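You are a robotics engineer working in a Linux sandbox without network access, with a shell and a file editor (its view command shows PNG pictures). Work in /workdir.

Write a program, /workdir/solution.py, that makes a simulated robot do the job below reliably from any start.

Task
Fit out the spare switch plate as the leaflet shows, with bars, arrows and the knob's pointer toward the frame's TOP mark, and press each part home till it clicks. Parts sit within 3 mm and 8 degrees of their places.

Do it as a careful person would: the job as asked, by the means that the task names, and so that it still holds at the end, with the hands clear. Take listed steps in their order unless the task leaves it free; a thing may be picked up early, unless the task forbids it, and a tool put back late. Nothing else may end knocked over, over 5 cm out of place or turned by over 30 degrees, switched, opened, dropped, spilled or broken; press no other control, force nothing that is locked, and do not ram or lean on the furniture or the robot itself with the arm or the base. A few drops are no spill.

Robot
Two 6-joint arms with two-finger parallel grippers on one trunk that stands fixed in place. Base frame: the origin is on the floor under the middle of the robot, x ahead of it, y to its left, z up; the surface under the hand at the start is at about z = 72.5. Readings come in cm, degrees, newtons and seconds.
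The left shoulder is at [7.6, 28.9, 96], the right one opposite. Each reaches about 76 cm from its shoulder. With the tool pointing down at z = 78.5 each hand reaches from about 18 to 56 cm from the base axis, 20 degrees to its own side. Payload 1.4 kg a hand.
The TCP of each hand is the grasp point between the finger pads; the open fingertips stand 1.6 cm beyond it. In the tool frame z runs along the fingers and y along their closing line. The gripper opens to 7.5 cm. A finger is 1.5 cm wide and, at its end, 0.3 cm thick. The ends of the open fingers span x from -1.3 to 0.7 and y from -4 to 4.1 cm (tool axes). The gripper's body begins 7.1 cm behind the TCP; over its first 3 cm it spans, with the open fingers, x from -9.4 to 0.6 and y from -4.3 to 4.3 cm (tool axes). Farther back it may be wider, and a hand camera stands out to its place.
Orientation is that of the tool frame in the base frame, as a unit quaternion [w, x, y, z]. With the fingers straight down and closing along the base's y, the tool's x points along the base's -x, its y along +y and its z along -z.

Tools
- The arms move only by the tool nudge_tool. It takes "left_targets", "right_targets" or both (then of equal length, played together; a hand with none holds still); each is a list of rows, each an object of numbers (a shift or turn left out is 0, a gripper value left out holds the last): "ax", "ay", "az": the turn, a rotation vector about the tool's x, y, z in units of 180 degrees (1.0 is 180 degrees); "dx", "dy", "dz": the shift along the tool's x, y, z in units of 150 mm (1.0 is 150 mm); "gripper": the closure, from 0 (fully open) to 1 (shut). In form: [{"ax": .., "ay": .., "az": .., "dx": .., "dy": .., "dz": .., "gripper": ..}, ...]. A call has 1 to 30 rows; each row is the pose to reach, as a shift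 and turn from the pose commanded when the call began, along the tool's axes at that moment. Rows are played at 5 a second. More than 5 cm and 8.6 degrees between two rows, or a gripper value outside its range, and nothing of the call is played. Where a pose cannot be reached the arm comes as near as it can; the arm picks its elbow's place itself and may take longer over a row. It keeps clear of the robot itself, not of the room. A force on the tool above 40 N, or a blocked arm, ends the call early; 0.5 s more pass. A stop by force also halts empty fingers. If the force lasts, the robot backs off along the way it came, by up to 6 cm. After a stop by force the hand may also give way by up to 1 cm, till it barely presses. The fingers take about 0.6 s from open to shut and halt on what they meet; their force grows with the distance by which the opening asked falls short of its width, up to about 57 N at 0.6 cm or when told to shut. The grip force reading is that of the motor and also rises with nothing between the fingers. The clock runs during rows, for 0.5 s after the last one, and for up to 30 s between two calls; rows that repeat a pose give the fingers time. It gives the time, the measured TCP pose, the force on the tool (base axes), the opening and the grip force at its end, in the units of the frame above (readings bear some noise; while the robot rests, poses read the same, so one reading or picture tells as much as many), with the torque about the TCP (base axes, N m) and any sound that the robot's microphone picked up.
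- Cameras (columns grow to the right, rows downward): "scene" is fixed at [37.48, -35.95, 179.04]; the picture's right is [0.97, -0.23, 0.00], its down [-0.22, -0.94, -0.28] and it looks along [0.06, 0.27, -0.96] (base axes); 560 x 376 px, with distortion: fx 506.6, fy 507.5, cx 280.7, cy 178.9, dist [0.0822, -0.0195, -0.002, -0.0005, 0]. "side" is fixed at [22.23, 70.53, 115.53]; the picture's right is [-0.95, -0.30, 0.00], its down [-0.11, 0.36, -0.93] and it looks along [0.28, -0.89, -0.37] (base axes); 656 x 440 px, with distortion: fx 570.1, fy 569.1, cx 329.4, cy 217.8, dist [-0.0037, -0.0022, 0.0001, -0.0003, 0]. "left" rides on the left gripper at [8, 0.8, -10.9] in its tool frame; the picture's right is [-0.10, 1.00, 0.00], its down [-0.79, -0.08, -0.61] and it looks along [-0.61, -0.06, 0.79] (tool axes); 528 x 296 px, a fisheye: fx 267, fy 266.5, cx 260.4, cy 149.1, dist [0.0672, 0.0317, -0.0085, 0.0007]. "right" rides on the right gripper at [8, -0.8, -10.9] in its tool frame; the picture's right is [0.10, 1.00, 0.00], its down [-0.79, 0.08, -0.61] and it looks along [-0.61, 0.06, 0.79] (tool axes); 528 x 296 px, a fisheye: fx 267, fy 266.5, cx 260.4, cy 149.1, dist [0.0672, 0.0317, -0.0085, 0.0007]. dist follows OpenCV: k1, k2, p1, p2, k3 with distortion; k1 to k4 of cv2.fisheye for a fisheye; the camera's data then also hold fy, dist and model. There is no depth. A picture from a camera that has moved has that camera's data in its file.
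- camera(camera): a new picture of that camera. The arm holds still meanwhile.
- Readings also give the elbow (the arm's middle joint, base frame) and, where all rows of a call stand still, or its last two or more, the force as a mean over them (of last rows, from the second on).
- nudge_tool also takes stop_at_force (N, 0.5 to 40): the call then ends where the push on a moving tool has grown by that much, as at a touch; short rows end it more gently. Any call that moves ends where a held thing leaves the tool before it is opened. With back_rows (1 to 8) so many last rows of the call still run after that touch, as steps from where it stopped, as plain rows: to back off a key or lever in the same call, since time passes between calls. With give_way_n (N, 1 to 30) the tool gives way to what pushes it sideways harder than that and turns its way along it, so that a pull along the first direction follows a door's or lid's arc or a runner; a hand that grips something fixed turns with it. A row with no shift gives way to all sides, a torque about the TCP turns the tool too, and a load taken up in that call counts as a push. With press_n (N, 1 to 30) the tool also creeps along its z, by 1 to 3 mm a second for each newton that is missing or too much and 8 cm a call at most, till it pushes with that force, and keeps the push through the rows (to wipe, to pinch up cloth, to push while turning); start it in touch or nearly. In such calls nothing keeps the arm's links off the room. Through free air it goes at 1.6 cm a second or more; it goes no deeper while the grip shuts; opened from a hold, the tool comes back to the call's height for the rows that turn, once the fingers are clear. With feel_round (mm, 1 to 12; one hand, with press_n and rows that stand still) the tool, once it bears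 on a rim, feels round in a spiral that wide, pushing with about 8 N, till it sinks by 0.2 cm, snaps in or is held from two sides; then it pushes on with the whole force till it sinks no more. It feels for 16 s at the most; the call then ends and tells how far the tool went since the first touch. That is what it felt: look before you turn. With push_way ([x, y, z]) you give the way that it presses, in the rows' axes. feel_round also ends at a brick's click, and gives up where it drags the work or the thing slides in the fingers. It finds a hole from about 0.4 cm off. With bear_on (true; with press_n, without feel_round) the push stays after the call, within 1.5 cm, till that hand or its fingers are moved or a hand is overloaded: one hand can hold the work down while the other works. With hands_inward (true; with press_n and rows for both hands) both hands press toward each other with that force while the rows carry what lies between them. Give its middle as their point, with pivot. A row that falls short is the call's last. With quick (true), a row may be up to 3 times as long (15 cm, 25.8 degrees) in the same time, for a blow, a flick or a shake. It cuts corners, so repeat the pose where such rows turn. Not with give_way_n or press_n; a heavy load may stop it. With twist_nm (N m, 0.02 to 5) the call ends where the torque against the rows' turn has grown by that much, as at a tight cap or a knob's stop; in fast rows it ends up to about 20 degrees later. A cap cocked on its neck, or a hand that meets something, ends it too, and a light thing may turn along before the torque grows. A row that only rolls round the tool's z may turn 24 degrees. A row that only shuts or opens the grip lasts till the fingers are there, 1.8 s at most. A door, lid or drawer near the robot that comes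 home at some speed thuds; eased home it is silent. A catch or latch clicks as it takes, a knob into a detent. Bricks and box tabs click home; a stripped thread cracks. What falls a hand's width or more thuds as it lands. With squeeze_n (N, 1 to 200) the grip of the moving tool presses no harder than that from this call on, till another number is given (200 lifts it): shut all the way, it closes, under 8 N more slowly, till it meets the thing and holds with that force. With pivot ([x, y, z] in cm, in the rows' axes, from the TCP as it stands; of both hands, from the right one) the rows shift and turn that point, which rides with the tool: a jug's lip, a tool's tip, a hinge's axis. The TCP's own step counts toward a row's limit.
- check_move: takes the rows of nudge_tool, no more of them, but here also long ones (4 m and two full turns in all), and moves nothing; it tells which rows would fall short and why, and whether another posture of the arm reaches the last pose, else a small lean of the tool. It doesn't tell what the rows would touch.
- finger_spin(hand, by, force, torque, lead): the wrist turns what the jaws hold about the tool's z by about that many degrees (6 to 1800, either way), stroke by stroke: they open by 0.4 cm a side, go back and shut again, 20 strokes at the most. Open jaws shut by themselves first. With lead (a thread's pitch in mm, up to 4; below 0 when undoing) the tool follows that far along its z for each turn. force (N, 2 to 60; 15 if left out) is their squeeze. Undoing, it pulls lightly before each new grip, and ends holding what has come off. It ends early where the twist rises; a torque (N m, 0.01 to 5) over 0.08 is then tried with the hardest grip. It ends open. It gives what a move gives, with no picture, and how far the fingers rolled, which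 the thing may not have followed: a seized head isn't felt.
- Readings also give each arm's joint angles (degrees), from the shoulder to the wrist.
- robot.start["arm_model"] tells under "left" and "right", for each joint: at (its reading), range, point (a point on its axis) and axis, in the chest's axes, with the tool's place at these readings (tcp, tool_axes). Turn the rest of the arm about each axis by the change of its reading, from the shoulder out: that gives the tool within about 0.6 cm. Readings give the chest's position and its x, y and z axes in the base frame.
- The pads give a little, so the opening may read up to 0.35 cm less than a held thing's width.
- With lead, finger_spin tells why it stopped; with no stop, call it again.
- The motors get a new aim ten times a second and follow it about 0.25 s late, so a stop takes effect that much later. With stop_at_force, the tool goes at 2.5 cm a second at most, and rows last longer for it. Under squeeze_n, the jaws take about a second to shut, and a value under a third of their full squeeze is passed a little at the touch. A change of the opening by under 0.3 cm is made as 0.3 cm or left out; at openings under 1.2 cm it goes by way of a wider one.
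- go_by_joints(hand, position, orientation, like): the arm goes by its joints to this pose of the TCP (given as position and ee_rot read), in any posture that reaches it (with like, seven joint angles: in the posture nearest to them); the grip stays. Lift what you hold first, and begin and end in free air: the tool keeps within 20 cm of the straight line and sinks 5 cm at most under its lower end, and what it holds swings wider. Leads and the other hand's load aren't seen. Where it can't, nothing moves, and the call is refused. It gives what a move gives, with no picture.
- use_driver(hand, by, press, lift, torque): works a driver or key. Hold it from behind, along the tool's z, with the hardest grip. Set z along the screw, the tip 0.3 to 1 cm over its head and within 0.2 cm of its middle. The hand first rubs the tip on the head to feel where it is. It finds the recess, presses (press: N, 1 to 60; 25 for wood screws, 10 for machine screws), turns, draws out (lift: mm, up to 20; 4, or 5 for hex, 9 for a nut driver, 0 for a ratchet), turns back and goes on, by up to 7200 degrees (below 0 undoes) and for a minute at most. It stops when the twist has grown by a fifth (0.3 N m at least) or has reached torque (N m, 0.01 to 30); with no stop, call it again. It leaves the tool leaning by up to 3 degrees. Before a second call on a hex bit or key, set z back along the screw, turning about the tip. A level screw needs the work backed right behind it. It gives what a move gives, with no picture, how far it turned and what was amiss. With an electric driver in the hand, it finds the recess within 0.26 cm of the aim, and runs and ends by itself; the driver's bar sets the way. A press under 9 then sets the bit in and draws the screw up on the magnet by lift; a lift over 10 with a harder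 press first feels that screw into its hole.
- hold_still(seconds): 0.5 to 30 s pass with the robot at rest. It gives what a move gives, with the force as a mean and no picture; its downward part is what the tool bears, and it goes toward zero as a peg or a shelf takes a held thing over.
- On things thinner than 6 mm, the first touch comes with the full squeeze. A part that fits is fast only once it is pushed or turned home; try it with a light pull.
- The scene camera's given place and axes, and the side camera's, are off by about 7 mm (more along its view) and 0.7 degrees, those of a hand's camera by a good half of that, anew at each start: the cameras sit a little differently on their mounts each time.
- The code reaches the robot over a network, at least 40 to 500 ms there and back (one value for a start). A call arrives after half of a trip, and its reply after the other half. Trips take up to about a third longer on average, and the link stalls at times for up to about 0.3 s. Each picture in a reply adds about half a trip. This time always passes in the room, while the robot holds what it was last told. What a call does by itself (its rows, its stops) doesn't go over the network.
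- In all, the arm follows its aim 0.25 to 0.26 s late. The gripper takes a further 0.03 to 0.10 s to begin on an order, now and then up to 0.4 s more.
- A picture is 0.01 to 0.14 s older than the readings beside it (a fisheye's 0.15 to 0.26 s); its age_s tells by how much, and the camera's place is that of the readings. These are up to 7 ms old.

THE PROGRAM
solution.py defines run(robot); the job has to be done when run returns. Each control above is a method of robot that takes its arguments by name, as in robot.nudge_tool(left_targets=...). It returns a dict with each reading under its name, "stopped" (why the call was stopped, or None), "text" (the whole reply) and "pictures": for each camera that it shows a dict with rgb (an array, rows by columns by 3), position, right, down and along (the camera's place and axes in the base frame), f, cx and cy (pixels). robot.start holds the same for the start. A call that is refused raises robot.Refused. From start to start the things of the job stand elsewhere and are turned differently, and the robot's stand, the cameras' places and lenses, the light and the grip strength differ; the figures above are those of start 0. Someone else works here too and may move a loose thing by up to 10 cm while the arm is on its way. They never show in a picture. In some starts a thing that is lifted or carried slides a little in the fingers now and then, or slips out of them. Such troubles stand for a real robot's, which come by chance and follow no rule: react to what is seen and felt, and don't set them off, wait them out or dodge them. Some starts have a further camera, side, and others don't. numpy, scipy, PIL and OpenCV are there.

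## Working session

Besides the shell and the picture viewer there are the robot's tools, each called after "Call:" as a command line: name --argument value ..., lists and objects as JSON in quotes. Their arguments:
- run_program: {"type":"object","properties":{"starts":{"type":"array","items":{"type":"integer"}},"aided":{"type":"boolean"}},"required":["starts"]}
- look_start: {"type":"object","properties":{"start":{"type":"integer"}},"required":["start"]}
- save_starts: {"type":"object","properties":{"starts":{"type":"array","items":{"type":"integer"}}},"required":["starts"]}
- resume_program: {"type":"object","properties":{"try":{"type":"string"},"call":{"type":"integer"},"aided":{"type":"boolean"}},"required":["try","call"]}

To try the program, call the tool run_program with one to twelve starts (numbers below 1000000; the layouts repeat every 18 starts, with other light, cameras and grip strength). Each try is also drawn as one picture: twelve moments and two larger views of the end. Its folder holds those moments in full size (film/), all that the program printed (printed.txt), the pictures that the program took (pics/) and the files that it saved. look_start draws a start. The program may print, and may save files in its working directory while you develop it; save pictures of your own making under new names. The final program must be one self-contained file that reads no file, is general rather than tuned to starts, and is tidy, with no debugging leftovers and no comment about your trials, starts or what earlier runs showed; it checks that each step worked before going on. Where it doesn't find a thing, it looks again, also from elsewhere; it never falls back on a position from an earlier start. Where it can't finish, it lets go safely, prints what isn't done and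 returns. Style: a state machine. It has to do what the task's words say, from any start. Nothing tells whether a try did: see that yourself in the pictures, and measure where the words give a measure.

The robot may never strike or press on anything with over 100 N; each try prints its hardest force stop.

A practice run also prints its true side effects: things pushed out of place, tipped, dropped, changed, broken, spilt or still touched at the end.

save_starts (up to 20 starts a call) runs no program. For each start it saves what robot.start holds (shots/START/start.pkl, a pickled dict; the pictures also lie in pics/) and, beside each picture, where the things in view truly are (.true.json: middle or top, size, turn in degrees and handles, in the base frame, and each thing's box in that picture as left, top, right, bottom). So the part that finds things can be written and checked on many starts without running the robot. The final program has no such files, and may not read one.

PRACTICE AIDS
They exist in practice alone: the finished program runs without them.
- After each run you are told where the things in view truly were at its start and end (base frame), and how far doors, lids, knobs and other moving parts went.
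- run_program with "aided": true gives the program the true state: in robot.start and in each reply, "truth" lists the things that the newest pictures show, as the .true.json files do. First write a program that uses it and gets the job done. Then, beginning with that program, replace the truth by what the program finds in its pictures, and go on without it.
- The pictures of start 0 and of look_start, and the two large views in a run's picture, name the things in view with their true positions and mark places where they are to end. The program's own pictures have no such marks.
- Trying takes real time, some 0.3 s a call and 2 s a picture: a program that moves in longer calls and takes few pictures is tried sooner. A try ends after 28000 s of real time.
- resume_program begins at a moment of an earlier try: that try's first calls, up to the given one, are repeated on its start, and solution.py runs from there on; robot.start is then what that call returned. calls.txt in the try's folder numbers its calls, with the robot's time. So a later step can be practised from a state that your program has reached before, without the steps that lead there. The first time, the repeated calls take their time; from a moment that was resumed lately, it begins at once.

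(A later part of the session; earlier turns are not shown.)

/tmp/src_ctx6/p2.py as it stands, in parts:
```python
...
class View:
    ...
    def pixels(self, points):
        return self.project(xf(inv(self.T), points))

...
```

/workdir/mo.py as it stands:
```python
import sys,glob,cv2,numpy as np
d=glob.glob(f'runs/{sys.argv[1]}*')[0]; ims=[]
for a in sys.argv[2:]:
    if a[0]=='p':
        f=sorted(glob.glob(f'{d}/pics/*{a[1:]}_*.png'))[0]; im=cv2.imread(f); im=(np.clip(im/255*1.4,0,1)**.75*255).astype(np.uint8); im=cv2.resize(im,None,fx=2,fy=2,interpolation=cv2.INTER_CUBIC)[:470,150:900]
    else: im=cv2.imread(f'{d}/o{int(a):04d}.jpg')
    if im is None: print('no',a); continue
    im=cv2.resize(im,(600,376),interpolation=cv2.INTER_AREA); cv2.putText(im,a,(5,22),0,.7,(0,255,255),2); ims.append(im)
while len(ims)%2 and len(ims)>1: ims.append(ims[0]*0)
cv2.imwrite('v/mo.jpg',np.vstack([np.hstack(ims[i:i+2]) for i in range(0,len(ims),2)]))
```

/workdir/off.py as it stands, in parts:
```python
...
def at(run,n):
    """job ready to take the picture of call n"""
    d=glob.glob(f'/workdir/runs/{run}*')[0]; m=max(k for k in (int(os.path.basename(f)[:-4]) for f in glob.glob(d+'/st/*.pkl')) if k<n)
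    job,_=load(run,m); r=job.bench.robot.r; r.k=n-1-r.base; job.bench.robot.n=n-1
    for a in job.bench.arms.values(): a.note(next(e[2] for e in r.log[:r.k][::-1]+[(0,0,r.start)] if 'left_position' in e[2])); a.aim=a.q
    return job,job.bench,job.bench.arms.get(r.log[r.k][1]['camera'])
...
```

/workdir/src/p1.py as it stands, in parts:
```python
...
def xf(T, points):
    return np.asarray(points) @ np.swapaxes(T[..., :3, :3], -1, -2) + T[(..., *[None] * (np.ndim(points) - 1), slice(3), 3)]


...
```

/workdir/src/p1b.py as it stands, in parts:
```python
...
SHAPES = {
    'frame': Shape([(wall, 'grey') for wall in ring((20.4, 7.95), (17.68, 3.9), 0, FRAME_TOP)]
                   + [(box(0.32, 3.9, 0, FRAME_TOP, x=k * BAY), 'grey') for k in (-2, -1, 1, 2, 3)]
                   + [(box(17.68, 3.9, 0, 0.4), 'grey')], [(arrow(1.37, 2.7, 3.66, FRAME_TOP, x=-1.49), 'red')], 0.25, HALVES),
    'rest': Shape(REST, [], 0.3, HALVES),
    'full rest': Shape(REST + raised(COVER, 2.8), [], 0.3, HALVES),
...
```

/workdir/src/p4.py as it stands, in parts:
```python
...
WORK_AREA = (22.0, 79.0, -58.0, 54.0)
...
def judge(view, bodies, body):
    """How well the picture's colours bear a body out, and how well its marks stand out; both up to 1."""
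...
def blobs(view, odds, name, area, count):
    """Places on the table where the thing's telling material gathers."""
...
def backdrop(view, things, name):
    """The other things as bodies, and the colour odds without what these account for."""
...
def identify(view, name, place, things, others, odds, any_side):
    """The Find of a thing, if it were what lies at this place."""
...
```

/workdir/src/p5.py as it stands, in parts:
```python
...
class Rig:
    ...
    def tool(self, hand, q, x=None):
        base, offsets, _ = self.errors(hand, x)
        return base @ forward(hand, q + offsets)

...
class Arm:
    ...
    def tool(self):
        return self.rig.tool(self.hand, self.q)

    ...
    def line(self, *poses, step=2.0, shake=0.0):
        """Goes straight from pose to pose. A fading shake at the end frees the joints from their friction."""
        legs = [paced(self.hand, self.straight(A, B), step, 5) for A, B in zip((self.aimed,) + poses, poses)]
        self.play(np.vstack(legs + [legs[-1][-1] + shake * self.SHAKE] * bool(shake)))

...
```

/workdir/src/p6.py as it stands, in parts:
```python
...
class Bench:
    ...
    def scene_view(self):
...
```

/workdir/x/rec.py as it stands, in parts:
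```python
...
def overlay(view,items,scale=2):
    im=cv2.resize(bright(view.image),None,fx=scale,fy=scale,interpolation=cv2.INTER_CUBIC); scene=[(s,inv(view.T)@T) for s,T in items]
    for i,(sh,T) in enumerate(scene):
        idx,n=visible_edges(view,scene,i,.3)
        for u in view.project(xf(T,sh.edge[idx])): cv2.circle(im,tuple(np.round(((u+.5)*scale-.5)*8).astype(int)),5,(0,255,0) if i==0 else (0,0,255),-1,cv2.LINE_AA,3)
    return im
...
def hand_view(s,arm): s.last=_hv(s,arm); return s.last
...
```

```bash
cd /workdir && cat > sm.py <<'E'
"""state sequence per part: sm.py RUNPREFIX"""
import sys,glob,re
AB=dict(calibrate='CAL',choose='',survey='sv',sweep='SWEEP',look='lk',grasp='gr',fetch='FETCH',carry='ca',set_down='sd',gauge='ga',insert='in',press='pr',check='ck',recover='RECOVER',finish='FIN')
for d in sorted(glob.glob(f'runs/{sys.argv[1]}*')):
    print('==',d); cur=None; line=''
    for l in open(d+'/printed.txt'):
        m=re.match(r'\[(\d+) t=(\d+) cpu=(\d+)\] (.*) (\w+)$',l)
        if m:
            n,t,cpu,name,st=m.groups()
            if st=='choose': continue
            if name!=cur:
                if line and (len(sys.argv)>2 or not plain(line)): print(line)
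                cur=name; line=f'{name} @{n} t={t}:'
            line+=' '+AB.get(st,st)+(f'({n})' if AB.get(st,st).isupper() or line.split().count(AB.get(st,st))>=1+(st in('look','grasp','carry')) else '')
        elif l.startswith('    ODD'):
            line+=' *' if "'snap'" in l else ' {'+l.strip()[4:90]+'}'
        elif not l.startswith(' '): line+=' <'+l.strip()[:90]+'>'
        def plain(line): return re.fullmatch(r' sv lk gr ca( sd lk gr ca)?( ga)? in pr \* ck',line.split(':',1)[1])
    print(line)
E
python3 sm.py 028_start18; python3 sm.py 028_start22
```

```text
== runs/028_start18
None @0 t=0: CAL(0)
socket @32 t=59: sv lk gr ca in ca in(56) ca(63) in(66) ca(73) in(76) pr * ck
yellow switch @185 t=344: sv lk gr ca sd lk gr ca sd(216) lk(221) gr(223) ca(231) in pr * ck
red switch @258 t=493: sv lk gr ca sd lk gr ca in ca(300) in(303) pr * ck
guard @581 t=1150: sv lk gr ca sd lk sv(602) lk(605) gr ca ga in pr * ck
None @690 t=1390: FIN(690) <The switch plate is fitted out.>
== runs/028_start22
None @0 t=0: CAL(0)
regulator @86 t=170: sv lk gr {96 {'stopped in row 5 (left hand)': 'the held thing left the tool; the commanded pose } <regulator: stopped in row 5 (left hand): the held thing left the tool; the commanded pose > RECOVER(96) sv(98) lk gr ca in(113) pr * ck
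blue switch @135 t=262: sv lk gr ca sd lk gr ca sd(166) lk(171) gr(173) ca(181) in pr * ck
yellow switch @207 t=413: sv lk gr ca sd lk gr ca in ca(245) in(248) pr * ck
red switch @269 t=534: sv lk gr ca sd lk gr ca ca(302) in pr * ck
blank @326 t=648: sv lk sv(329) lk sv(334) lk(337) gr ca in pr * ck
blue rocker @406 t=813: sv lk gr ca ga in ca ga(437) in(443) ca(450) ga(453) in(459) ca(466) ga(469) in(476) ca(485) ga(488) in(494) ca(501) sd lk gr ca(520) ga(523) in(529) pr * ck
yellow rocker @549 t=1100: sv lk gr ca sd lk gr ca ga in ca(596) ga(599) in(606) pr * ck
red rocker @629 t=1264: sv lk gr ca sd lk gr ca ga in pr ck pr(679) ck(681) pr(685) * ck(694)
knob @756 t=1522: sv lk gr sv(762) lk gr ca ga in pr * ck
None @806 t=1640: FIN(806) <The switch plate is fitted out.>
```

```bash
cd /workdir && cat > sh.py <<'E'
"""sh.py RUN from to : printed lines between two call numbers"""
import sys,glob,re
d=glob.glob(f'runs/{sys.argv[1]}*')[0]; a,b=int(sys.argv[2]),int(sys.argv[3]); on=False; skip=sys.argv[4:] 
for l in open(d+'/printed.txt'):
    m=re.match(r'\[(\d+) t=',l)
    if m: on=a<=int(m.group(1))<=b
    if on and not any(l.strip().startswith(s) for s in skip):
        if l.strip().startswith('watch'): l=l.split('[')[0]+'\n'
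        print(l[:170].rstrip())
E
python3 sh.py 028_start18 37 80 bearing settle camera around; python3 sh.py 028_start22 86 100 bearing settle camera around;  python3 sh.py 028_start22 406 549 bearing settle camera around
```

```text
[42 t=81 cpu=9] socket carry
    held [0.87, 0.87] [ 0.12  0.01  0.13 -0.12 -0.16  0.14] 4.44
    held [0.79, 0.79] [ 0.01 -0.01  0.   -0.07  0.23  0.22] 4.44
[45 t=86 cpu=10] socket insert
    watch True 0.99 157
    watch True 0.95 157
    hover [-0.08 -0.08  0.18 -0.    0.46  0.32]
    on [ 0.25  0.35  2.45  4.7  -4.49  0.43] [-1.1, -0.3, 0.5]
    watch True 0.9 153
    seen [-0.27  0.45  2.39  1.04  0.63 -0.65] [-0.4, -2.4, 4.3]
[53 t=103 cpu=10] socket carry
    held [0.84, 0.85] [ 0.04 -0.01 -0.05 -0.18  0.03 -0.08] 4.44
    held [0.78, 0.78] [ 0.01 -0.01 -0.02  0.13 -0.05  0.17] 4.44
[56 t=105 cpu=12] socket insert
    watch True 0.96 151
    watch True 0.96 155
    hover [ 0.   -0.02  0.11  0.09 -0.1   0.2 ]
    on [ 0.24  0.46  2.43  5.06 -4.29  0.25] [-0.5, -1.1, 0.2]
    watch True 0.91 150
    seen [-0.23  0.51  2.4   1.24  0.78 -0.42] [-0.7, -2.6, 4.7]
[63 t=118 cpu=12] socket carry
    held [0.86, 0.86] [ 0.01 -0.   -0.02 -0.09 -0.01 -0.02] 4.44
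    held [0.81, 0.81] [ 0.02 -0.01 -0.03  0.03  0.    0.11] 4.44
[66 t=120 cpu=13] socket insert
    watch True 0.98 154
    watch True 0.97 154
    hover [-0.   -0.13 -0.21 -0.25 -0.17  0.4 ]
    on [ 0.08  0.49  2.43  4.99 -3.9   0.41] [2.3, 0.9, 0.4]
    watch True 0.86 153
    seen [-0.28  0.46  2.4   1.01  0.85 -0.89] [3.3, 1.2, 4.2]
[73 t=133 cpu=14] socket carry
    held [0.77, 0.77] [ 0.05 -0.02 -0.09 -0.18 -0.01  0.07] 4.44
    held [0.76, 0.76] [ 0.01 -0.   -0.01  0.14  0.07  0.05] 4.44
[76 t=135 cpu=15] socket insert
    watch True 0.88 147
    watch True 0.97 152
    hover [-0.13 -0.01 -0.01  0.04  0.34  0.09]
    on [ 0.19  0.34  2.4   4.79 -3.91  0.26] [0.3, 0.7, 0.7]
    watch True 0.93 105
    seen [ 0.01  0.    0.65  0.82 -0.5  -0.37] [-3.1, -1.8, 0.6]
[86 t=170 cpu=16] socket choose
[86 t=170 cpu=16] regulator survey
    recheck blank:0.5/0.13 red rocker:0.76/0.0 yellow rocker:0.77/0.0 yellow switch:0.79/0.02
[87 t=170 cpu=16] regulator look
    observe regulator [('regulator', 0.94), ('regulator', 0.94), ('blank', 0.2), ('knob', 0.21)]
[89 t=174 cpu=18] regulator grasp
    pick left 4.41 [-12.57  52.31  79.32  46.29  -2.12  55.79] [ 0.   -0.95  1.99] [-0. -0. -1.]
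    observe regulator [('regulator', 0.88)]
    gripped [ 0.02 -0.07  0.08] 4.34
    ODD 96 {'stopped in row 5 (left hand)': 'the held thing left the tool; the commanded pose is now the measured one'}
regulator: stopped in row 5 (left hand): the held thing left the tool; the commanded pose is now the measured one
[96 t=191 cpu=19] regulator recover
[98 t=194 cpu=19] regulator survey
    recheck blank:0.51/0.13 blank:0.51/0.14 yellow switch:0.76/0.03 red rocker:0.77/0.0
    regulator 0.9704705144419815
[406 t=813 cpu=67] cover choose
[406 t=813 cpu=67] blue rocker survey
    recheck red rocker:0.76/0.0 yellow rocker:0.79/0.0 blue rocker:0.83/0.01 guard:0.84/0.29
[407 t=813 cpu=67] blue rocker look
    observe blue rocker [('blue rocker', 0.74), ('blue rocker', 0.74)]
[409 t=819 cpu=68] blue rocker grasp
    pick right 2.1 [-5.52 75.94 35.48 37.57 -1.04 -4.9 ] [0.   0.12 0.4 ] [ 0.    0.5  -0.87]
    observe blue rocker [('blue rocker', 0.99)]
    gripped [-0.17  0.04 -0.04] 2.02
[416 t=836 cpu=69] blue rocker carry
    held [0.58, 0.79] [-0.16  0.01 -0.15 -0.1  -1.54 -0.05] 2.02
    held [0.5, 0.51] [ 0.01 -0.   -0.01  0.06 -1.01 -0.26] 2.02
[419 t=843 cpu=69] blue rocker gauge
    watch True 0.8 75
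    watch True 0.78 74
    watch True 0.76 79
    seen [-0.29 -0.28  0.47  0.42 -0.18  0.01] [3.0, 3.2, 2.9]
[427 t=862 cpu=71] blue rocker insert
    watch True 0.81 81
    watch True 0.75 81
    hover [ 0.03 -0.23 -0.06 -0.19 -0.31  0.68]
    on [-0.57 -0.4   0.38  4.58 -8.86  0.53] [0.4, 3.8, 3.7]
    watch True 0.79 71
    seen [0.16 1.05 0.24 0.77 0.84 0.11] [2.4, 3.4, 2.7]
[434 t=877 cpu=74] blue rocker carry
    held [0.54, 0.54] [ 0.    0.05 -0.   -0.13  0.02  0.25] 2.02
    held [0.3, 0.3] [-0.07 -0.06 -0.02  0.12  1.61 -0.43] 2.02
[437 t=879 cpu=75] blue rocker gauge
    watch True 0.63 76
    watch True 0.67 55
    watch True 0.66 56
    seen [-0.5  -0.39  0.56  0.25 -0.05  0.21] [-7.0, -7.9, 4.0]
[443 t=892 cpu=78] blue rocker insert
    watch True 0.65 82
    watch True 0.61 82
    hover [ 0.06 -0.29 -0.23 -0.55 -0.37  0.45]
    on [-0.48 -0.44  0.33  4.49 -8.54  0.26] [-2.1, -2.3, 1.9]
    watch True 0.75 67
    seen [0.1  0.82 0.08 0.45 0.85 0.31] [0.1, 0.0, -0.9]
[450 t=908 cpu=83] blue rocker carry
    held [0.51, 0.42] [ 0.11 -0.02  0.03 -0.14 -2.24  0.35] 2.02
    held [0.32, 0.29] [-0.08  0.01 -0.03  0.35  1.46 -0.66] 2.02
[453 t=910 cpu=84] blue rocker gauge
    watch True 0.7 81
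    watch True 0.63 83
    watch True 0.85 48
    seen [-0.59 -0.6   0.42 -0.53  0.65  0.21] [-0.7, -0.7, 2.5]
[459 t=924 cpu=87] blue rocker insert
    watch True 0.68 84
    watch True 0.65 82
    hover [-0.03  0.05  0.02 -0.02 -0.38  0.26]
    on [-0.37 -0.42  0.3   4.88 -9.    0.58] [-0.9, -1.7, 1.9]
    watch True 0.75 67
    seen [0.09 0.78 0.06 0.46 0.99 0.19] [0.0, 1.8, 2.4]
[466 t=939 cpu=90] blue rocker carry
    held [0.59, 0.37] [ 0.1  -0.    0.03 -0.06 -2.05 -0.01] 2.02
    held [0.32, 0.49] [-0.49 -0.01 -0.16  0.55 11.66 -0.4 ] 2.02
[469 t=941 cpu=91] blue rocker gauge
    watch True 0.76 50
    watch True 0.7 47
    watch True 0.82 44
    seen [-0.66 -0.28  0.75  0.46  0.74 -0.01] [-2.8, -0.5, 1.9]
[476 t=958 cpu=95] blue rocker insert
    watch True 0.74 54
    watch True 0.63 52
    hover [-0.24 -0.11  0.18  0.23  0.34  0.85]
    on [-0.61 -0.43  0.34  4.67 -8.37  0.61] [-2.3, -0.8, 4.1]
    watch True 0.77 48
    seen [ 0.23  1.08  0.26  0.87  0.78 -0.12] [4.2, 6.9, -1.1]
[485 t=978 cpu=96] blue rocker carry
    held [0.64, 0.63] [-0.03 -0.   -0.01  0.07  0.59 -0.14] 2.02
    held [0.58, 0.54] [ 0.03  0.01  0.01 -0.22 -0.67  0.22] 2.02
[488 t=980 cpu=97] blue rocker gauge
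    watch True 0.85 60
    watch True 0.8 60
    watch True 0.8 55
    seen [-0.72  0.54  0.44  0.3   0.36  0.24] [-2.6, -2.4, 2.6]
[494 t=994 cpu=100] blue rocker insert
    watch True 0.8 59
    watch True 0.85 59
    hover [-0.17 -0.27 -0.31 -0.32 -0.1   0.54]
    on [-0.72  0.59  0.55 -4.27 -8.16 -0.36] [0.7, 1.7, 0.7]
    watch True 0.82 60
    seen [ 0.45 -0.61 -0.    0.32 -0.18 -0.25] [1.5, 3.5, 0.2]
[501 t=1009 cpu=104] blue rocker carry
    held [0.67, 0.67] [-0.01 -0.01 -0.   -0.17  0.14  0.05] 2.02
    held [0.73, 0.72] [-0.04 -0.01 -0.02 -0.18  0.67  0.07] 2.02
[504 t=1013 cpu=104] blue rocker set_down
[509 t=1021 cpu=104] blue rocker look
    observe blue rocker [('blue rocker', 0.97), ('blue rocker', 0.98)]
[512 t=1032 cpu=105] blue rocker grasp
    pick left 4.4 [-45.11  54.09  79.87  43.84  -2.31 -50.07] [0.05 0.   0.35] [-0.  0. -1.]
    observe blue rocker [('blue rocker', 0.98)]
    gripped [ 0.07  0.04 -0.01] 4.31
[520 t=1054 cpu=106] blue rocker carry
    held [0.87, 0.87] [0.06 0.03 0.04 0.22 0.58 0.2 ] 4.31
    held [0.75, 0.75] [-0.02 -0.02 -0.   -0.3   0.69  0.15] 4.31
[523 t=1058 cpu=107] blue rocker gauge
    watch True 0.96 151
    watch True 0.91 150
    watch True 0.94 127
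    seen [-0.2   0.71  0.31  0.52 -1.02 -0.06] [3.6, -2.4, 2.6]
[529 t=1069 cpu=108] blue rocker insert
    watch True 0.95 150
    watch True 0.95 150
    hover [-0.    0.21  0.05  0.28  0.23  0.24]
    on [-0.24  0.51  0.26 -4.22 -9.09 -0.17] [-1.5, 1.2, 1.4]
    watch True 0.92 147
    seen [ 0.06  0.02  0.15  1.52 -0.22  0.19] [-4.0, 2.9, 1.6]
[538 t=1085 cpu=110] blue rocker press
    tips left [-31.82  55.63  63.02  54.84  -9.58  55.32]
    inspect blue rocker 0.98 0.9 136 [-0.11  0.07  0.3   1.22  1.8   0.92]
    press 5 [48.    6.92 77.93] [3.7, -3.2, 4.0] 0
    press 11 [47.95  6.87 77.75] [1.9, -1.9, 10.5] 0
    ODD 545 {'heard': 'snap'}
    press 16 [47.9   6.82 77.55] [3.4, -1.8, 16.1] 1
[547 t=1098 cpu=111] blue rocker check
    inspect blue rocker 0.88 0.85 133 [-0.14  0.12  0.22  0.9   2.13  0.45]
[549 t=1100 cpu=113] blue rocker choose
[549 t=1100 cpu=113] yellow rocker survey
    recheck guard:0.84/0.29 yellow rocker:0.88/0.26 board:0.9/0.37 red rocker:0.93/0.32
```

```bash
cd /workdir && ls runs/028_start22/ | grep -E "^o0(41|42|43|44|45|46|47|48|49|50)" | tr '\n' ' '; python3 mo.py 028_start22 417 430 433 449 465 500
```

```text
o0412.jpg o0417.jpg o0419.jpg o0420.jpg o0424.jpg o0426.jpg o0428.jpg o0430.jpg o0433.jpg o0435.jpg o0437.jpg o0438.jpg o0440.jpg o0442.jpg o0444.jpg o0446.jpg o0449.jpg o0451.jpg o0453.jpg o0454.jpg o0456.jpg o0458.jpg o0460.jpg o0462.jpg o0465.jpg o0467.jpg o0469.jpg o0470.jpg o0473.jpg o0475.jpg o0477.jpg o0481.jpg o0484.jpg o0486.jpg o0488.jpg o0489.jpg o0491.jpg o0493.jpg o0495.jpg o0497.jpg o0500.jpg o0502.jpg o0504.jpg 
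```

View /workdir/v/mo.jpg

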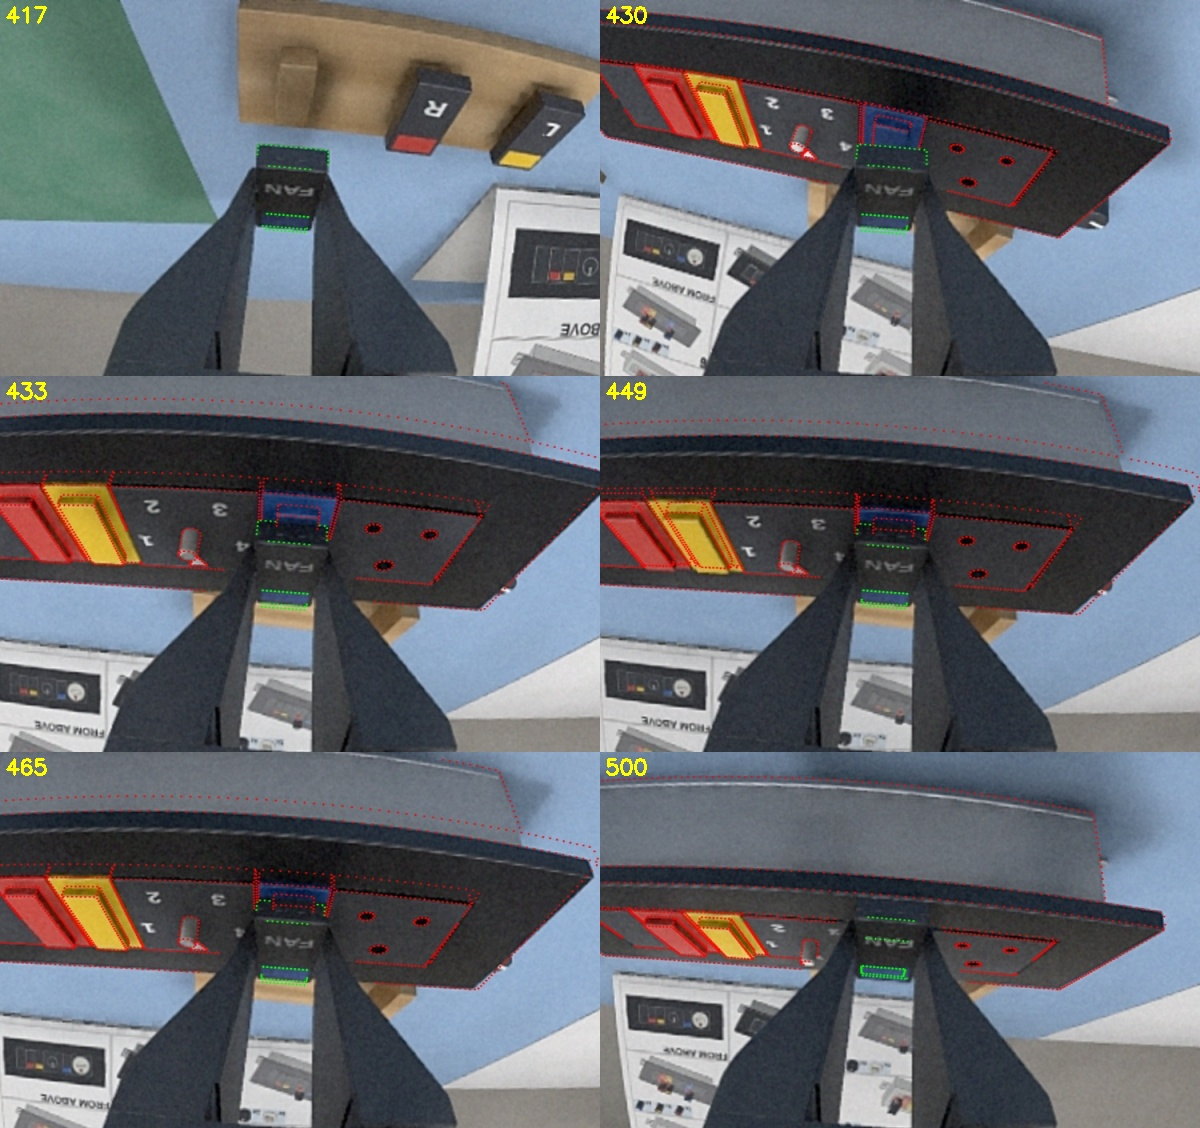

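```bash
cd /workdir && python3 sh.py 028_start18 290 312 bearing settle camera around; python3 sh.py 028_start18 594 606 bearing settle camera; python3 sh.py 028_start22 236 255 bearing settle camera around;  python3 sh.py 028_start22 296 303 bearing settle camera around; python3 sh.py 028_start22 326 340 bearing settle camera; python3 sh.py 028_start22 590 606 bearing settle camera around;  python3 sh.py 028_start22 660 694 bearing settle camera around; python3 sh.py 028_start22 756 766 bearing settle camera
```

```text
[290 t=566 cpu=45] red switch insert
    watch True 0.81 172
    watch True 0.81 183
    hover [ 0.06 -0.07 -0.05  0.32  0.83 -0.45]
    on [-0.47  0.24  2.43  4.29  7.51 -0.72] [-2.7, 2.5, 0.5]
    watch True 0.79 156
    seen [ 0.06 -0.85  2.35 -1.21  0.19 -0.46] [-3.4, 2.6, 3.3]
[300 t=590 cpu=45] red switch carry
    held [0.51, 0.51] [ 0.01  0.03 -0.    0.22 -0.21  0.13] 4.41
    held [0.62, 0.61] [-0.01 -0.01  0.03 -0.37 -0.42 -0.2 ] 4.41
[303 t=592 cpu=46] red switch insert
    watch True 0.84 180
    watch True 0.81 183
    hover [ 0.11 -0.04 -0.39 -0.02 -0.17  0.05]
    on [-0.14  0.12  2.16  4.31  6.99 -0.23] [1.3, -1.3, 0.3]
    watch True 0.68 117
    seen [-0.03 -0.06  1.47  0.18  0.31  0.06] [10.3, -8.5, 1.7]
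[595 t=1184 cpu=98] guard set_down
[600 t=1192 cpu=98] guard look
    observe guard [('guard', 0.25), ('guard', 0.25)]
[602 t=1194 cpu=98] guard survey
    recheck board:0.84/0.16 knob:0.86/0.15 board:0.87/0.16 rest:0.95/0.04
    guard 0.8446626697961016
[605 t=1200 cpu=99] guard look
    observe guard [('guard', 0.62), ('guard', 0.62)]
    around [('cover', 0.54, 126)]
[238 t=486 cpu=42] yellow switch insert
    watch True 0.87 165
    watch True 0.85 163
    hover [-0.09 -0.01 -0.13 -0.14  0.06 -0.06]
    on [-0.09 -0.41  2.2  -4.88  6.79  0.21] [-2.4, -0.8, 0.5]
    watch True 0.76 161
    seen [ 0.19 -0.47  2.24 -2.03 -1.71 -0.3 ] [-7.8, -1.9, 5.2]
[245 t=499 cpu=42] yellow switch carry
    held [0.66, 0.79] [-0.22  0.05  0.24  0.78  4.89  0.15] 4.42
    held [0.75, 0.75] [-0.01 -0.    0.01  0.15  0.1   0.24] 4.42
[248 t=501 cpu=43] yellow switch insert
    watch True 0.95 75
    watch True 0.96 75
    hover [ 0.04  0.07  0.06 -0.07 -0.21  0.34]
    on [ 0.1  -0.34  2.17 -4.85  6.68  0.27] [-0.3, -0.7, 1.0]
    watch True 0.95 75
    seen [ 0.33  0.03  1.31 -0.53 -0.55  0.32] [-3.6, -1.1, 3.0]
[299 t=606 cpu=50] red switch carry
    held [0.66, 0.66] [-0.06 -0.    0.   -0.9  -1.63 -0.51] 4.42
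    held [0.61, 0.76] [-0.37  0.    0.43 -0.49  9.16 -0.62] 4.42
[302 t=612 cpu=50] red switch carry
    held [0.79, 0.79] [-0.   -0.    0.01 -0.28 -0.06 -0.14] 4.42
    held [0.76, 0.77] [-0.02 -0.01  0.04 -0.15 -0.13 -0.01] 4.42
[326 t=648 cpu=53] red switch choose
[326 t=648 cpu=53] blank survey
    recheck blank:0.5/0.11 red rocker:0.76/0.0 yellow rocker:0.79/0.0 blue rocker:0.84/0.01
[327 t=648 cpu=53] blank look
    observe blank [('blank', 0.14), ('blank', 0.14), ('knob', 0.09)]
[329 t=652 cpu=54] blank survey
    recheck red rocker:0.77/0.01 yellow rocker:0.8/0.0 rest:0.85/0.0 guard:0.86/0.01
    blank 0.6637248635193937
[332 t=660 cpu=55] blank look
    observe blank [('blank', 0.4), ('blank', 0.35), ('knob', 0.43)]
    around [('rest', 0.83, 109), ('cover', 0.83, 305), ('frame', 0.79, 156), ('socket', 0.89, 73), ('regulator', 0.87, 86), ('blue switch', 0.81, 116), ('yellow switch',
[334 t=667 cpu=56] blank survey
    recheck red rocker:0.76/0.0 red rocker:0.76/0.0 yellow rocker:0.78/0.0 yellow rocker:0.79/0.0
    blank 0.5777263522315861
[337 t=675 cpu=57] blank look
    observe blank [('blank', 0.26), ('blank', 0.85), ('knob', 0.19)]
    around [('guard', 0.93, 117)]
[339 t=679 cpu=58] blank grasp
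    pick right 4.47 [ 13.86  38.53 115.87  38.84 -38.24 106.12] [0.25 0.   2.11] [ 0.71  0.   -0.71]
    observe blank [('blank', 0.59)]
    around [('guard', 0.87, 120)]
    gripped [-0.07 -0.02 -0.09] 4.42
[596 t=1206 cpu=120] yellow rocker carry
    held [0.82, 0.82] [ 0.   -0.   -0.   -0.08  0.26 -0.01] 2.02
    held [0.98, 0.93] [ 0.11  0.01  0.04  0.23 -1.74 -0.07] 2.02
[599 t=1208 cpu=121] yellow rocker gauge
    watch True 0.91 81
    watch True 0.81 79
    watch True 0.97 75
    seen [-0.32  0.58  0.37  1.39  0.07  0.26] [3.5, -2.5, 2.8]
[606 t=1223 cpu=123] yellow rocker insert
    watch True 0.84 81
    watch True 0.85 81
    hover [-0.18  0.03  0.   -0.07  0.28  0.04]
    on [-0.3   0.71  0.51 -3.98 -9.15 -0.45] [-0.2, 0.1, 0.5]
    watch True 0.84 79
    seen [ 0.04 -0.05  0.16  1.95  0.87  0.28] [-3.8, 5.0, 1.1]
[660 t=1333 cpu=132] red rocker gauge
    watch True 0.92 142
    watch True 0.92 119
    watch True 0.72 144
    seen [0.33 0.35 0.36 0.27 1.33 0.09] [-9.3, -7.6, 1.6]
[666 t=1344 cpu=133] red rocker insert
    watch True 0.92 142
    watch True 0.94 142
    hover [ 0.07  0.04  0.21  0.47 -0.64 -0.27]
    on [ 0.31  0.48  0.24 -4.39  8.99  0.32] [-1.9, -1.5, 1.2]
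    watch True 1.0 113
    seen [-0.05 -0.02  0.17  1.1   0.69 -0.27] [-4.7, -6.4, 1.0]
[675 t=1360 cpu=135] red rocker press
    tips right [ 36.08  63.68  47.72  61.34   5.57 -50.15]
    inspect red rocker 0.91 0.9 145 [ 0.18 -0.11  0.64 -3.64  1.52  1.29]
[677 t=1362 cpu=136] red rocker check
    inspect red rocker 0.98 0.96 130 [ 0.13 -0.11  0.56 -4.57  2.18  1.67]
[679 t=1365 cpu=138] red rocker press
    tips right [ 35.87  63.7   47.58  61.34   5.33 -50.17]
    inspect red rocker 0.97 0.97 147 [ 0.29 -0.15  0.84 -3.75 -0.07  1.21]
[681 t=1369 cpu=140] red rocker check
    inspect red rocker 0.97 0.96 133 [ 0.19 -0.11  0.64 -4.62  0.99  1.49]
    inspect red rocker 0.81 0.82 61 [ 0.08 -0.11 -0.04 -4.32 -0.11 -0.24]
[685 t=1377 cpu=143] red rocker press
    tips right [ 36.76  59.78  55.06  64.24   7.49 -99.64]
    inspect red rocker 0.96 0.91 117 [-0.03 -0.05  0.07 -0.81 -0.4   0.17]
    press 5 [47.97 -1.58 78.05] [2.7, 2.2, 3.8] 0
    press 11 [47.8  -1.56 77.9 ] [2.7, 1.2, 10.9] 0
    ODD 692 {'heard': 'snap'}
    press 16 [47.76 -1.71 77.67] [-4.7, -3.8, 14.6] 1
[694 t=1393 cpu=144] red rocker check
    inspect red rocker 0.95 0.93 136 [-0.01 -0.05 -0.09 -0.78 -1.24  0.01]
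[756 t=1522 cpu=155] guard choose
[756 t=1522 cpu=155] knob survey
    recheck board:0.86/0.05
[757 t=1522 cpu=155] knob look
    observe knob [('knob', 0.31), ('knob', 0.39)]
    around [('rest', 0.76, 38), ('frame', 0.73, 51), ('socket', 0.78, 36), ('regulator', 0.92, 36), ('blue switch', 0.8, 5), ('yellow switch', 0.94, 33), ('red switch', 0
[759 t=1527 cpu=156] knob grasp
    pick left 2.36 [-34.09  46.99  85.05  15.81  13.54 -35.81] [-0.    0.17  0.96] [-0.    0.79 -0.61]
    observe knob [('knob', 0.25)]
[762 t=1540 cpu=159] knob survey
    recheck board:0.83/0.05 board:0.83/0.05 rest:0.97/0.12
    knob 0.8840106398376114
[765 t=1546 cpu=160] knob look
    observe knob [('knob', 0.85), ('knob', 0.85)]
    around [('rest', 0.79, 266), ('frame', 0.0, 0), ('socket', 0.0, 0), ('cover', 0.97, 61)]
```

```bash
cd /workdir && cat > pm.py <<'E'
"""pm.py RUN n... : raw pictures of calls with the believed things drawn in"""
from off import *
ims=[]
for n in map(int,sys.argv[2:]):
    job,b,arm=at(sys.argv[1],n)
    v=b.hand_view(arm) if arm else b.scene_view()
    items=[(SHAPES[k],T) for k,T in sorted(b.things.items(),key=lambda e:e[0]!=job.name)]
    if b.held: items=[(SHAPES[b.held.name],b.held.arm.tool@b.held.T)]+items
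    im=overlay(v,items); im=cv2.resize(im,(750,420 if arm else 504),interpolation=cv2.INTER_AREA)
    if not arm: im=cv2.resize(im,(750,420))
    cv2.putText(im,str(n),(5,22),0,.7,(0,255,255),2); ims.append(im)
while len(ims)%2 and len(ims)>1: ims.append(ims[0]*0)
cv2.imwrite('/workdir/v/mo.jpg',np.vstack([np.hstack(ims[i:i+2]) for i in range(0,len(ims),2)]))
E
python3 pm.py 028_start22 329 334 339 759 677 685; python3 sh.py 028_start22 0 0 bearing
```

```text
[0 t=0 cpu=1] None calibrate
    full rest 0.951652754911151
    frame 0.9305279663377098
    full board 0.8088776508967083
    guard 0.8724346328304966
    blue switch 0.9055996692667941
    blue rocker 0.8175081557427085
    yellow switch 0.8433413810604942
    red switch 0.9234036942230225
    red rocker 0.8004456788904755
    socket 1.0268436230931963
    regulator 0.9745517212847868
    blank 0.5064538412230086
    knob 0.8996457746473702
```

View /workdir/v/mo.jpg

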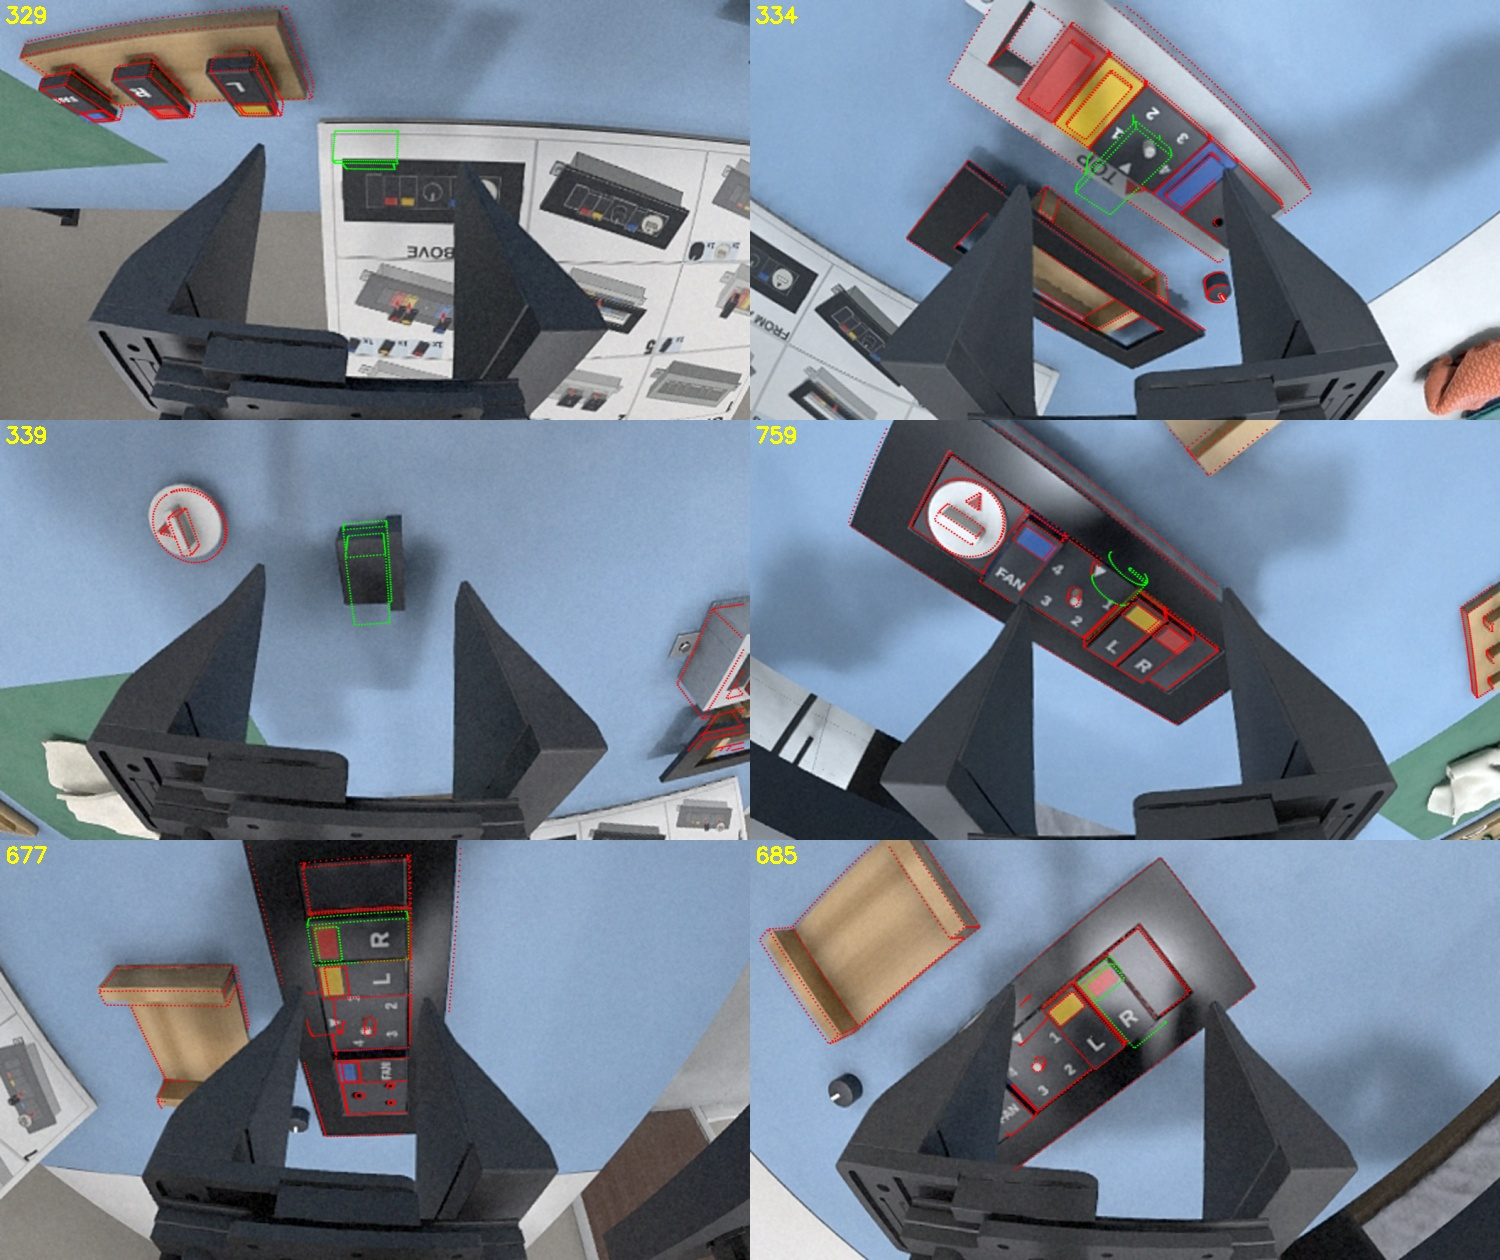

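```bash
cd /workdir && python3 pm.py 028_start22 327 337 && cp v/mo.jpg v/a.jpg && python3 pm.py 028_start18 602 607 && python3 -c "
import cv2,numpy as np
cv2.imwrite('v/mo.jpg',np.vstack([cv2.imread('v/a.jpg'),cv2.imread('v/mo.jpg')]))"; grep -h "observe" runs/028*/printed.txt | python3 -c "
import sys,re,collections
d=collections.defaultdict(list)
for l in sys.stdin:
    o=eval(l[l.index('['):]); d[o[0][0].split()[-1],len(o)>1].append(max(v for _,v in o))
for k in sorted(d): print(k,sorted(d[k])[:8])"
```

```text
('blank', False) [0.56, 0.59, 0.62]
('blank', True) [0.14, 0.43, 0.52, 0.83, 0.85]
('cover', False) [0.82, 0.83]
('cover', True) [0.8, 0.87]
('guard', False) [0.95, 0.96, 0.98, 1.03]
('guard', True) [0.25, 0.55, 0.62, 0.85, 0.93]
('knob', False) [0.25, 0.86, 0.87]
('knob', True) [0.39, 0.71, 0.85]
('regulator', False) [0.88, 0.91, 0.96, 1.01]
('regulator', True) [0.11, 0.35, 0.85, 0.86, 0.94, 0.98]
('rocker', False) [0.83, 0.86, 0.86, 0.88, 0.94, 0.94, 0.98, 0.99]
('rocker', True) [0.71, 0.74, 0.78, 0.87, 0.89, 0.96, 0.96, 0.98]
('socket', False) [0.84, 0.84, 0.89, 0.93, 0.94]
('socket', True) [0.83, 0.85, 0.85, 0.87, 0.92]
('switch', False) [0.48, 0.52, 0.6, 0.73, 0.78, 0.79, 0.83, 0.84]
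('switch', True) [0.47, 0.49, 0.53, 0.53, 0.54, 0.67, 0.68, 0.71]
```

View /workdir/v/mo.jpg

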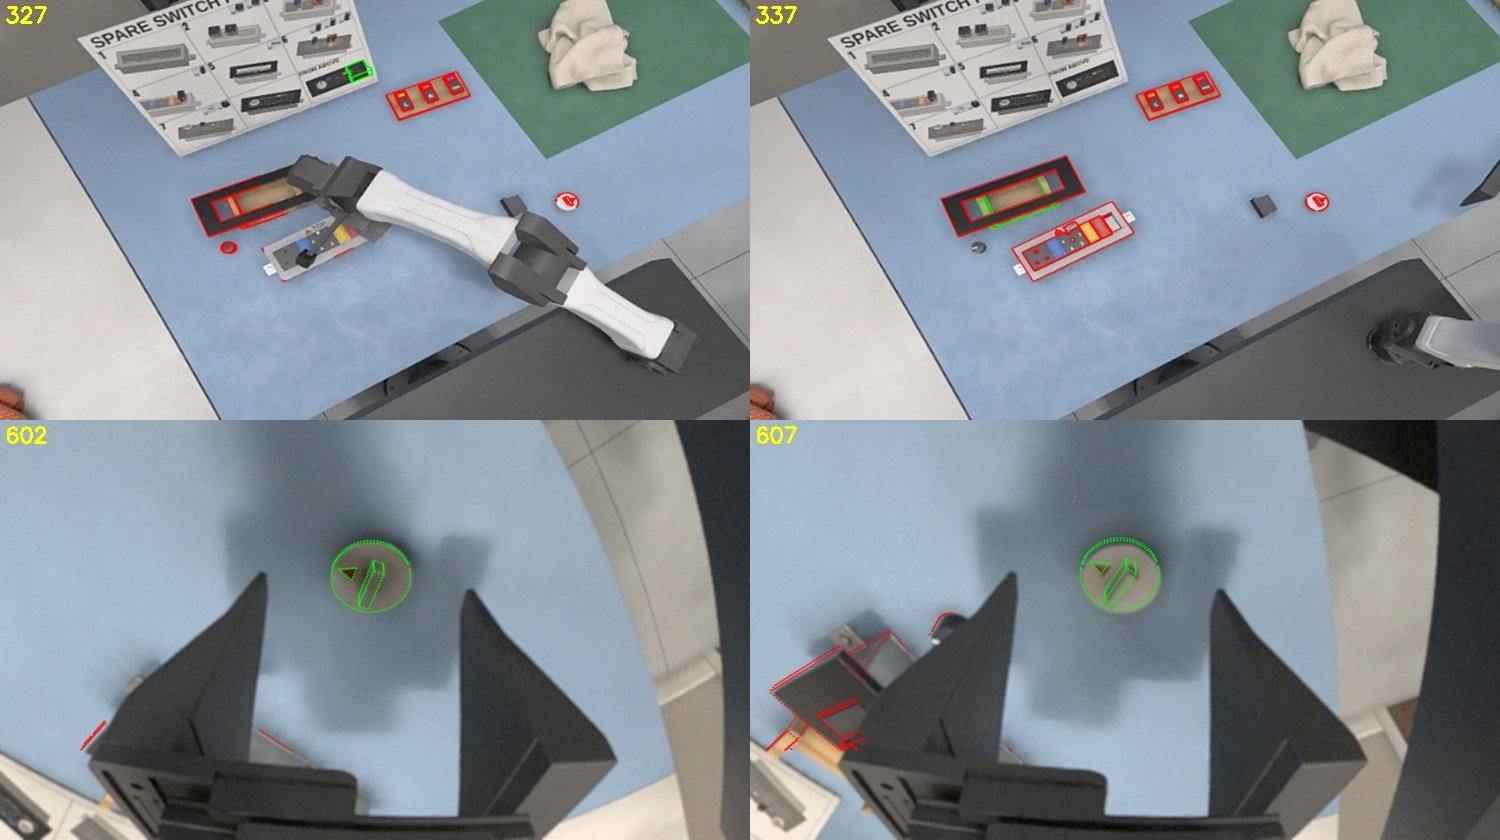

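```bash
cd /workdir && cat > t21.py <<'E'
from off import *
ims=[]
for run,n,place in (('028_start22',337,(37.5,-31.6)),('028_start19',35,(45.6,-42.3)),('028_start18',33,(50.5,-18.2))):
    job,b,arm=at(run,n); v=b.scene_view(); th={k:T for k,T in b.things.items() if k!='blank'}
    others,odds=backdrop(v,th,None)
    pl=blobs(v,odds,'blank',WORK_AREA,4); print(pl)
    p=min(pl,key=lambda q:np.linalg.norm(q-place))
    for side in (False,True):
      for rep in range(2):
        f=identify(v,'blank',p,th,others,odds,side); print(f.merit,f.body.match,f.body.points,judge(v,others+[f.body],f.body),xf(f.body.T,f.body.shape.centre),f.body.T[2,:3])
        u=v.pixels(xf(f.body.T,f.body.shape.centre)); im=overlay(v,[(f.body.shape,f.body.T)],8); x,y=(u*8).astype(int); ims.append(im[y-150:y+150,x-150:x+150])
cv2.imwrite('/workdir/v/o.jpg',np.vstack([np.hstack(ims[i:i+4]) for i in range(0,12,4)]))
E
python3 t21.py; grep -n "MATERIALS" -A12 src/p1.py | head -40
```

```text
[[ 37.   -30.25]
 [ 55.75  19.  ]
 [ 78.   -22.25]
 [ 50.    -5.  ]]
0.5204579042580115 0.5921052631578947 76 (np.float64(0.7752617966561091), 0.5) [ 36.76 -30.53  73.51] [-1.   -0.    0.08]
0.5093407997468702 0.5714285714285714 77 (np.float64(0.7835560809998285), 0.5) [ 36.76 -30.53  73.51] [-1.   -0.    0.08]
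0.5777263522315861 0.6611570247933884 121 (np.float64(0.8636229634284973), 0.5) [ 36.98 -30.79  74.09] [ 0. -0. -1.]
0.5777263522315861 0.6611570247933884 121 (np.float64(0.8636229634284973), 0.5) [ 37.   -30.79  74.08] [ 0.  0. -1.]
[[ 45.75 -41.  ]
 [ 22.25 -50.25]
 [ 65.75 -40.  ]
 [ 63.25 -30.  ]]
0.8191025814507988 0.8902439024390244 82 (np.float64(0.8589551448822021), 0.5) [ 45.99 -41.44  73.51] [-1.   -0.    0.08]
0.8191025814507988 0.8902439024390244 82 (np.float64(0.8589551448822021), 0.5) [ 45.99 -41.44  73.51] [-1.   -0.    0.08]
0.8334429026341093 1.0 39 (np.float64(0.6586072565852732), 0.5) [ 45.38 -41.63  74.59] [-0.    0.99  0.15]
0.8191025814507988 0.8902439024390244 82 (np.float64(0.8589551448822021), 0.5) [ 45.99 -41.44  73.51] [-1.    0.    0.08]
[[ 50.75 -18.25]
 [ 44.25  16.  ]
 [ 76.25   2.5 ]
 [ 78.75 -10.5 ]]
0.9281548324026813 0.9811320754716981 53 (np.float64(0.8764568567276001), 0.5) [ 50.84 -18.45  73.51] [-1.   -0.    0.08]
0.9281548324026813 0.9811320754716981 53 (np.float64(0.8764568567276001), 0.5) [ 50.84 -18.45  73.51] [-1.   -0.    0.08]
0.9281548324026813 0.9811320754716981 53 (np.float64(0.8764568567276001), 0.5) [ 50.84 -18.45  73.51] [-1.   -0.    0.08]
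0.9281548324026813 0.9811320754716981 53 (np.float64(0.8764568567276001), 0.5) [ 50.84 -18.45  73.51] [-1.   -0.    0.08]
25:MATERIALS = {
26-    'table': (-1.0, 0.3, 0.3, -0.04, 0.04, 0.0, 0.0),
27-    'mat': (-1.2, 0.0, 0.3, 0.1, 0.4, 0.27, 0.0),
28-    'wood': (-1.4, 0.2, 0.3, 0.58, 1.05, 0.0, 0.05),
29-    'black': (-3.0, -0.35, 0.5, 0.17, 0.4, -0.02, 0.0),
30-    'hole': (-3.0, -0.8, 0.3, 0.2, 0.7, 0.08, -0.35),
31-    'grey': (-0.3, 0.8, 0.9, 0.17, 0.4, 0.0, 0.0),
32-    'white': (0.0, 0.8, 0.45, 0.22, 0.43, 0.0, 0.0),
33-    'blue': (-1.6, 0.0, 0.3, -1.2, -0.25, -0.08, 0.0),
34-    'red': (-1.6, 0.2, 0.3, 0.65, 1.9, 0.03, -0.38),
35-    'yellow': (-1.2, 0.3, 0.3, 0.95, 2.5, -0.1, 0.3),
36-}
37-
--
155:        self.materials = np.array([list(MATERIALS).index(material) for _, material in solids])
156-        self.corners = np.vstack([corners for corners, _ in solids])
157-        self.low, self.high = self.corners.min(0), self.corners.max(0)
158-        self.centre = (self.low + self.high) / 2
159-        self.radius = np.linalg.norm(self.corners - self.centre, axis=1).max()
160-        planes, first, edges, facets = [], [], [], []
161-        for k, (corners, _) in enumerate(solids):
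162-            hull = ConvexHull(corners)
163-            normals = hull.equations[:, :3]
164-            first.append(len(planes))
165-            planes += list(hull.equations[np.unique(hull.equations.round(4) + 0.0, axis=0, return_index=True)[1]])
166-            facets += [np.r_[corners[facet].ravel(), normal, k] for facet, normal in zip(hull.simplices, normals)]
167-            for i, c in itertools.product(range(len(normals)), range(3)):
```

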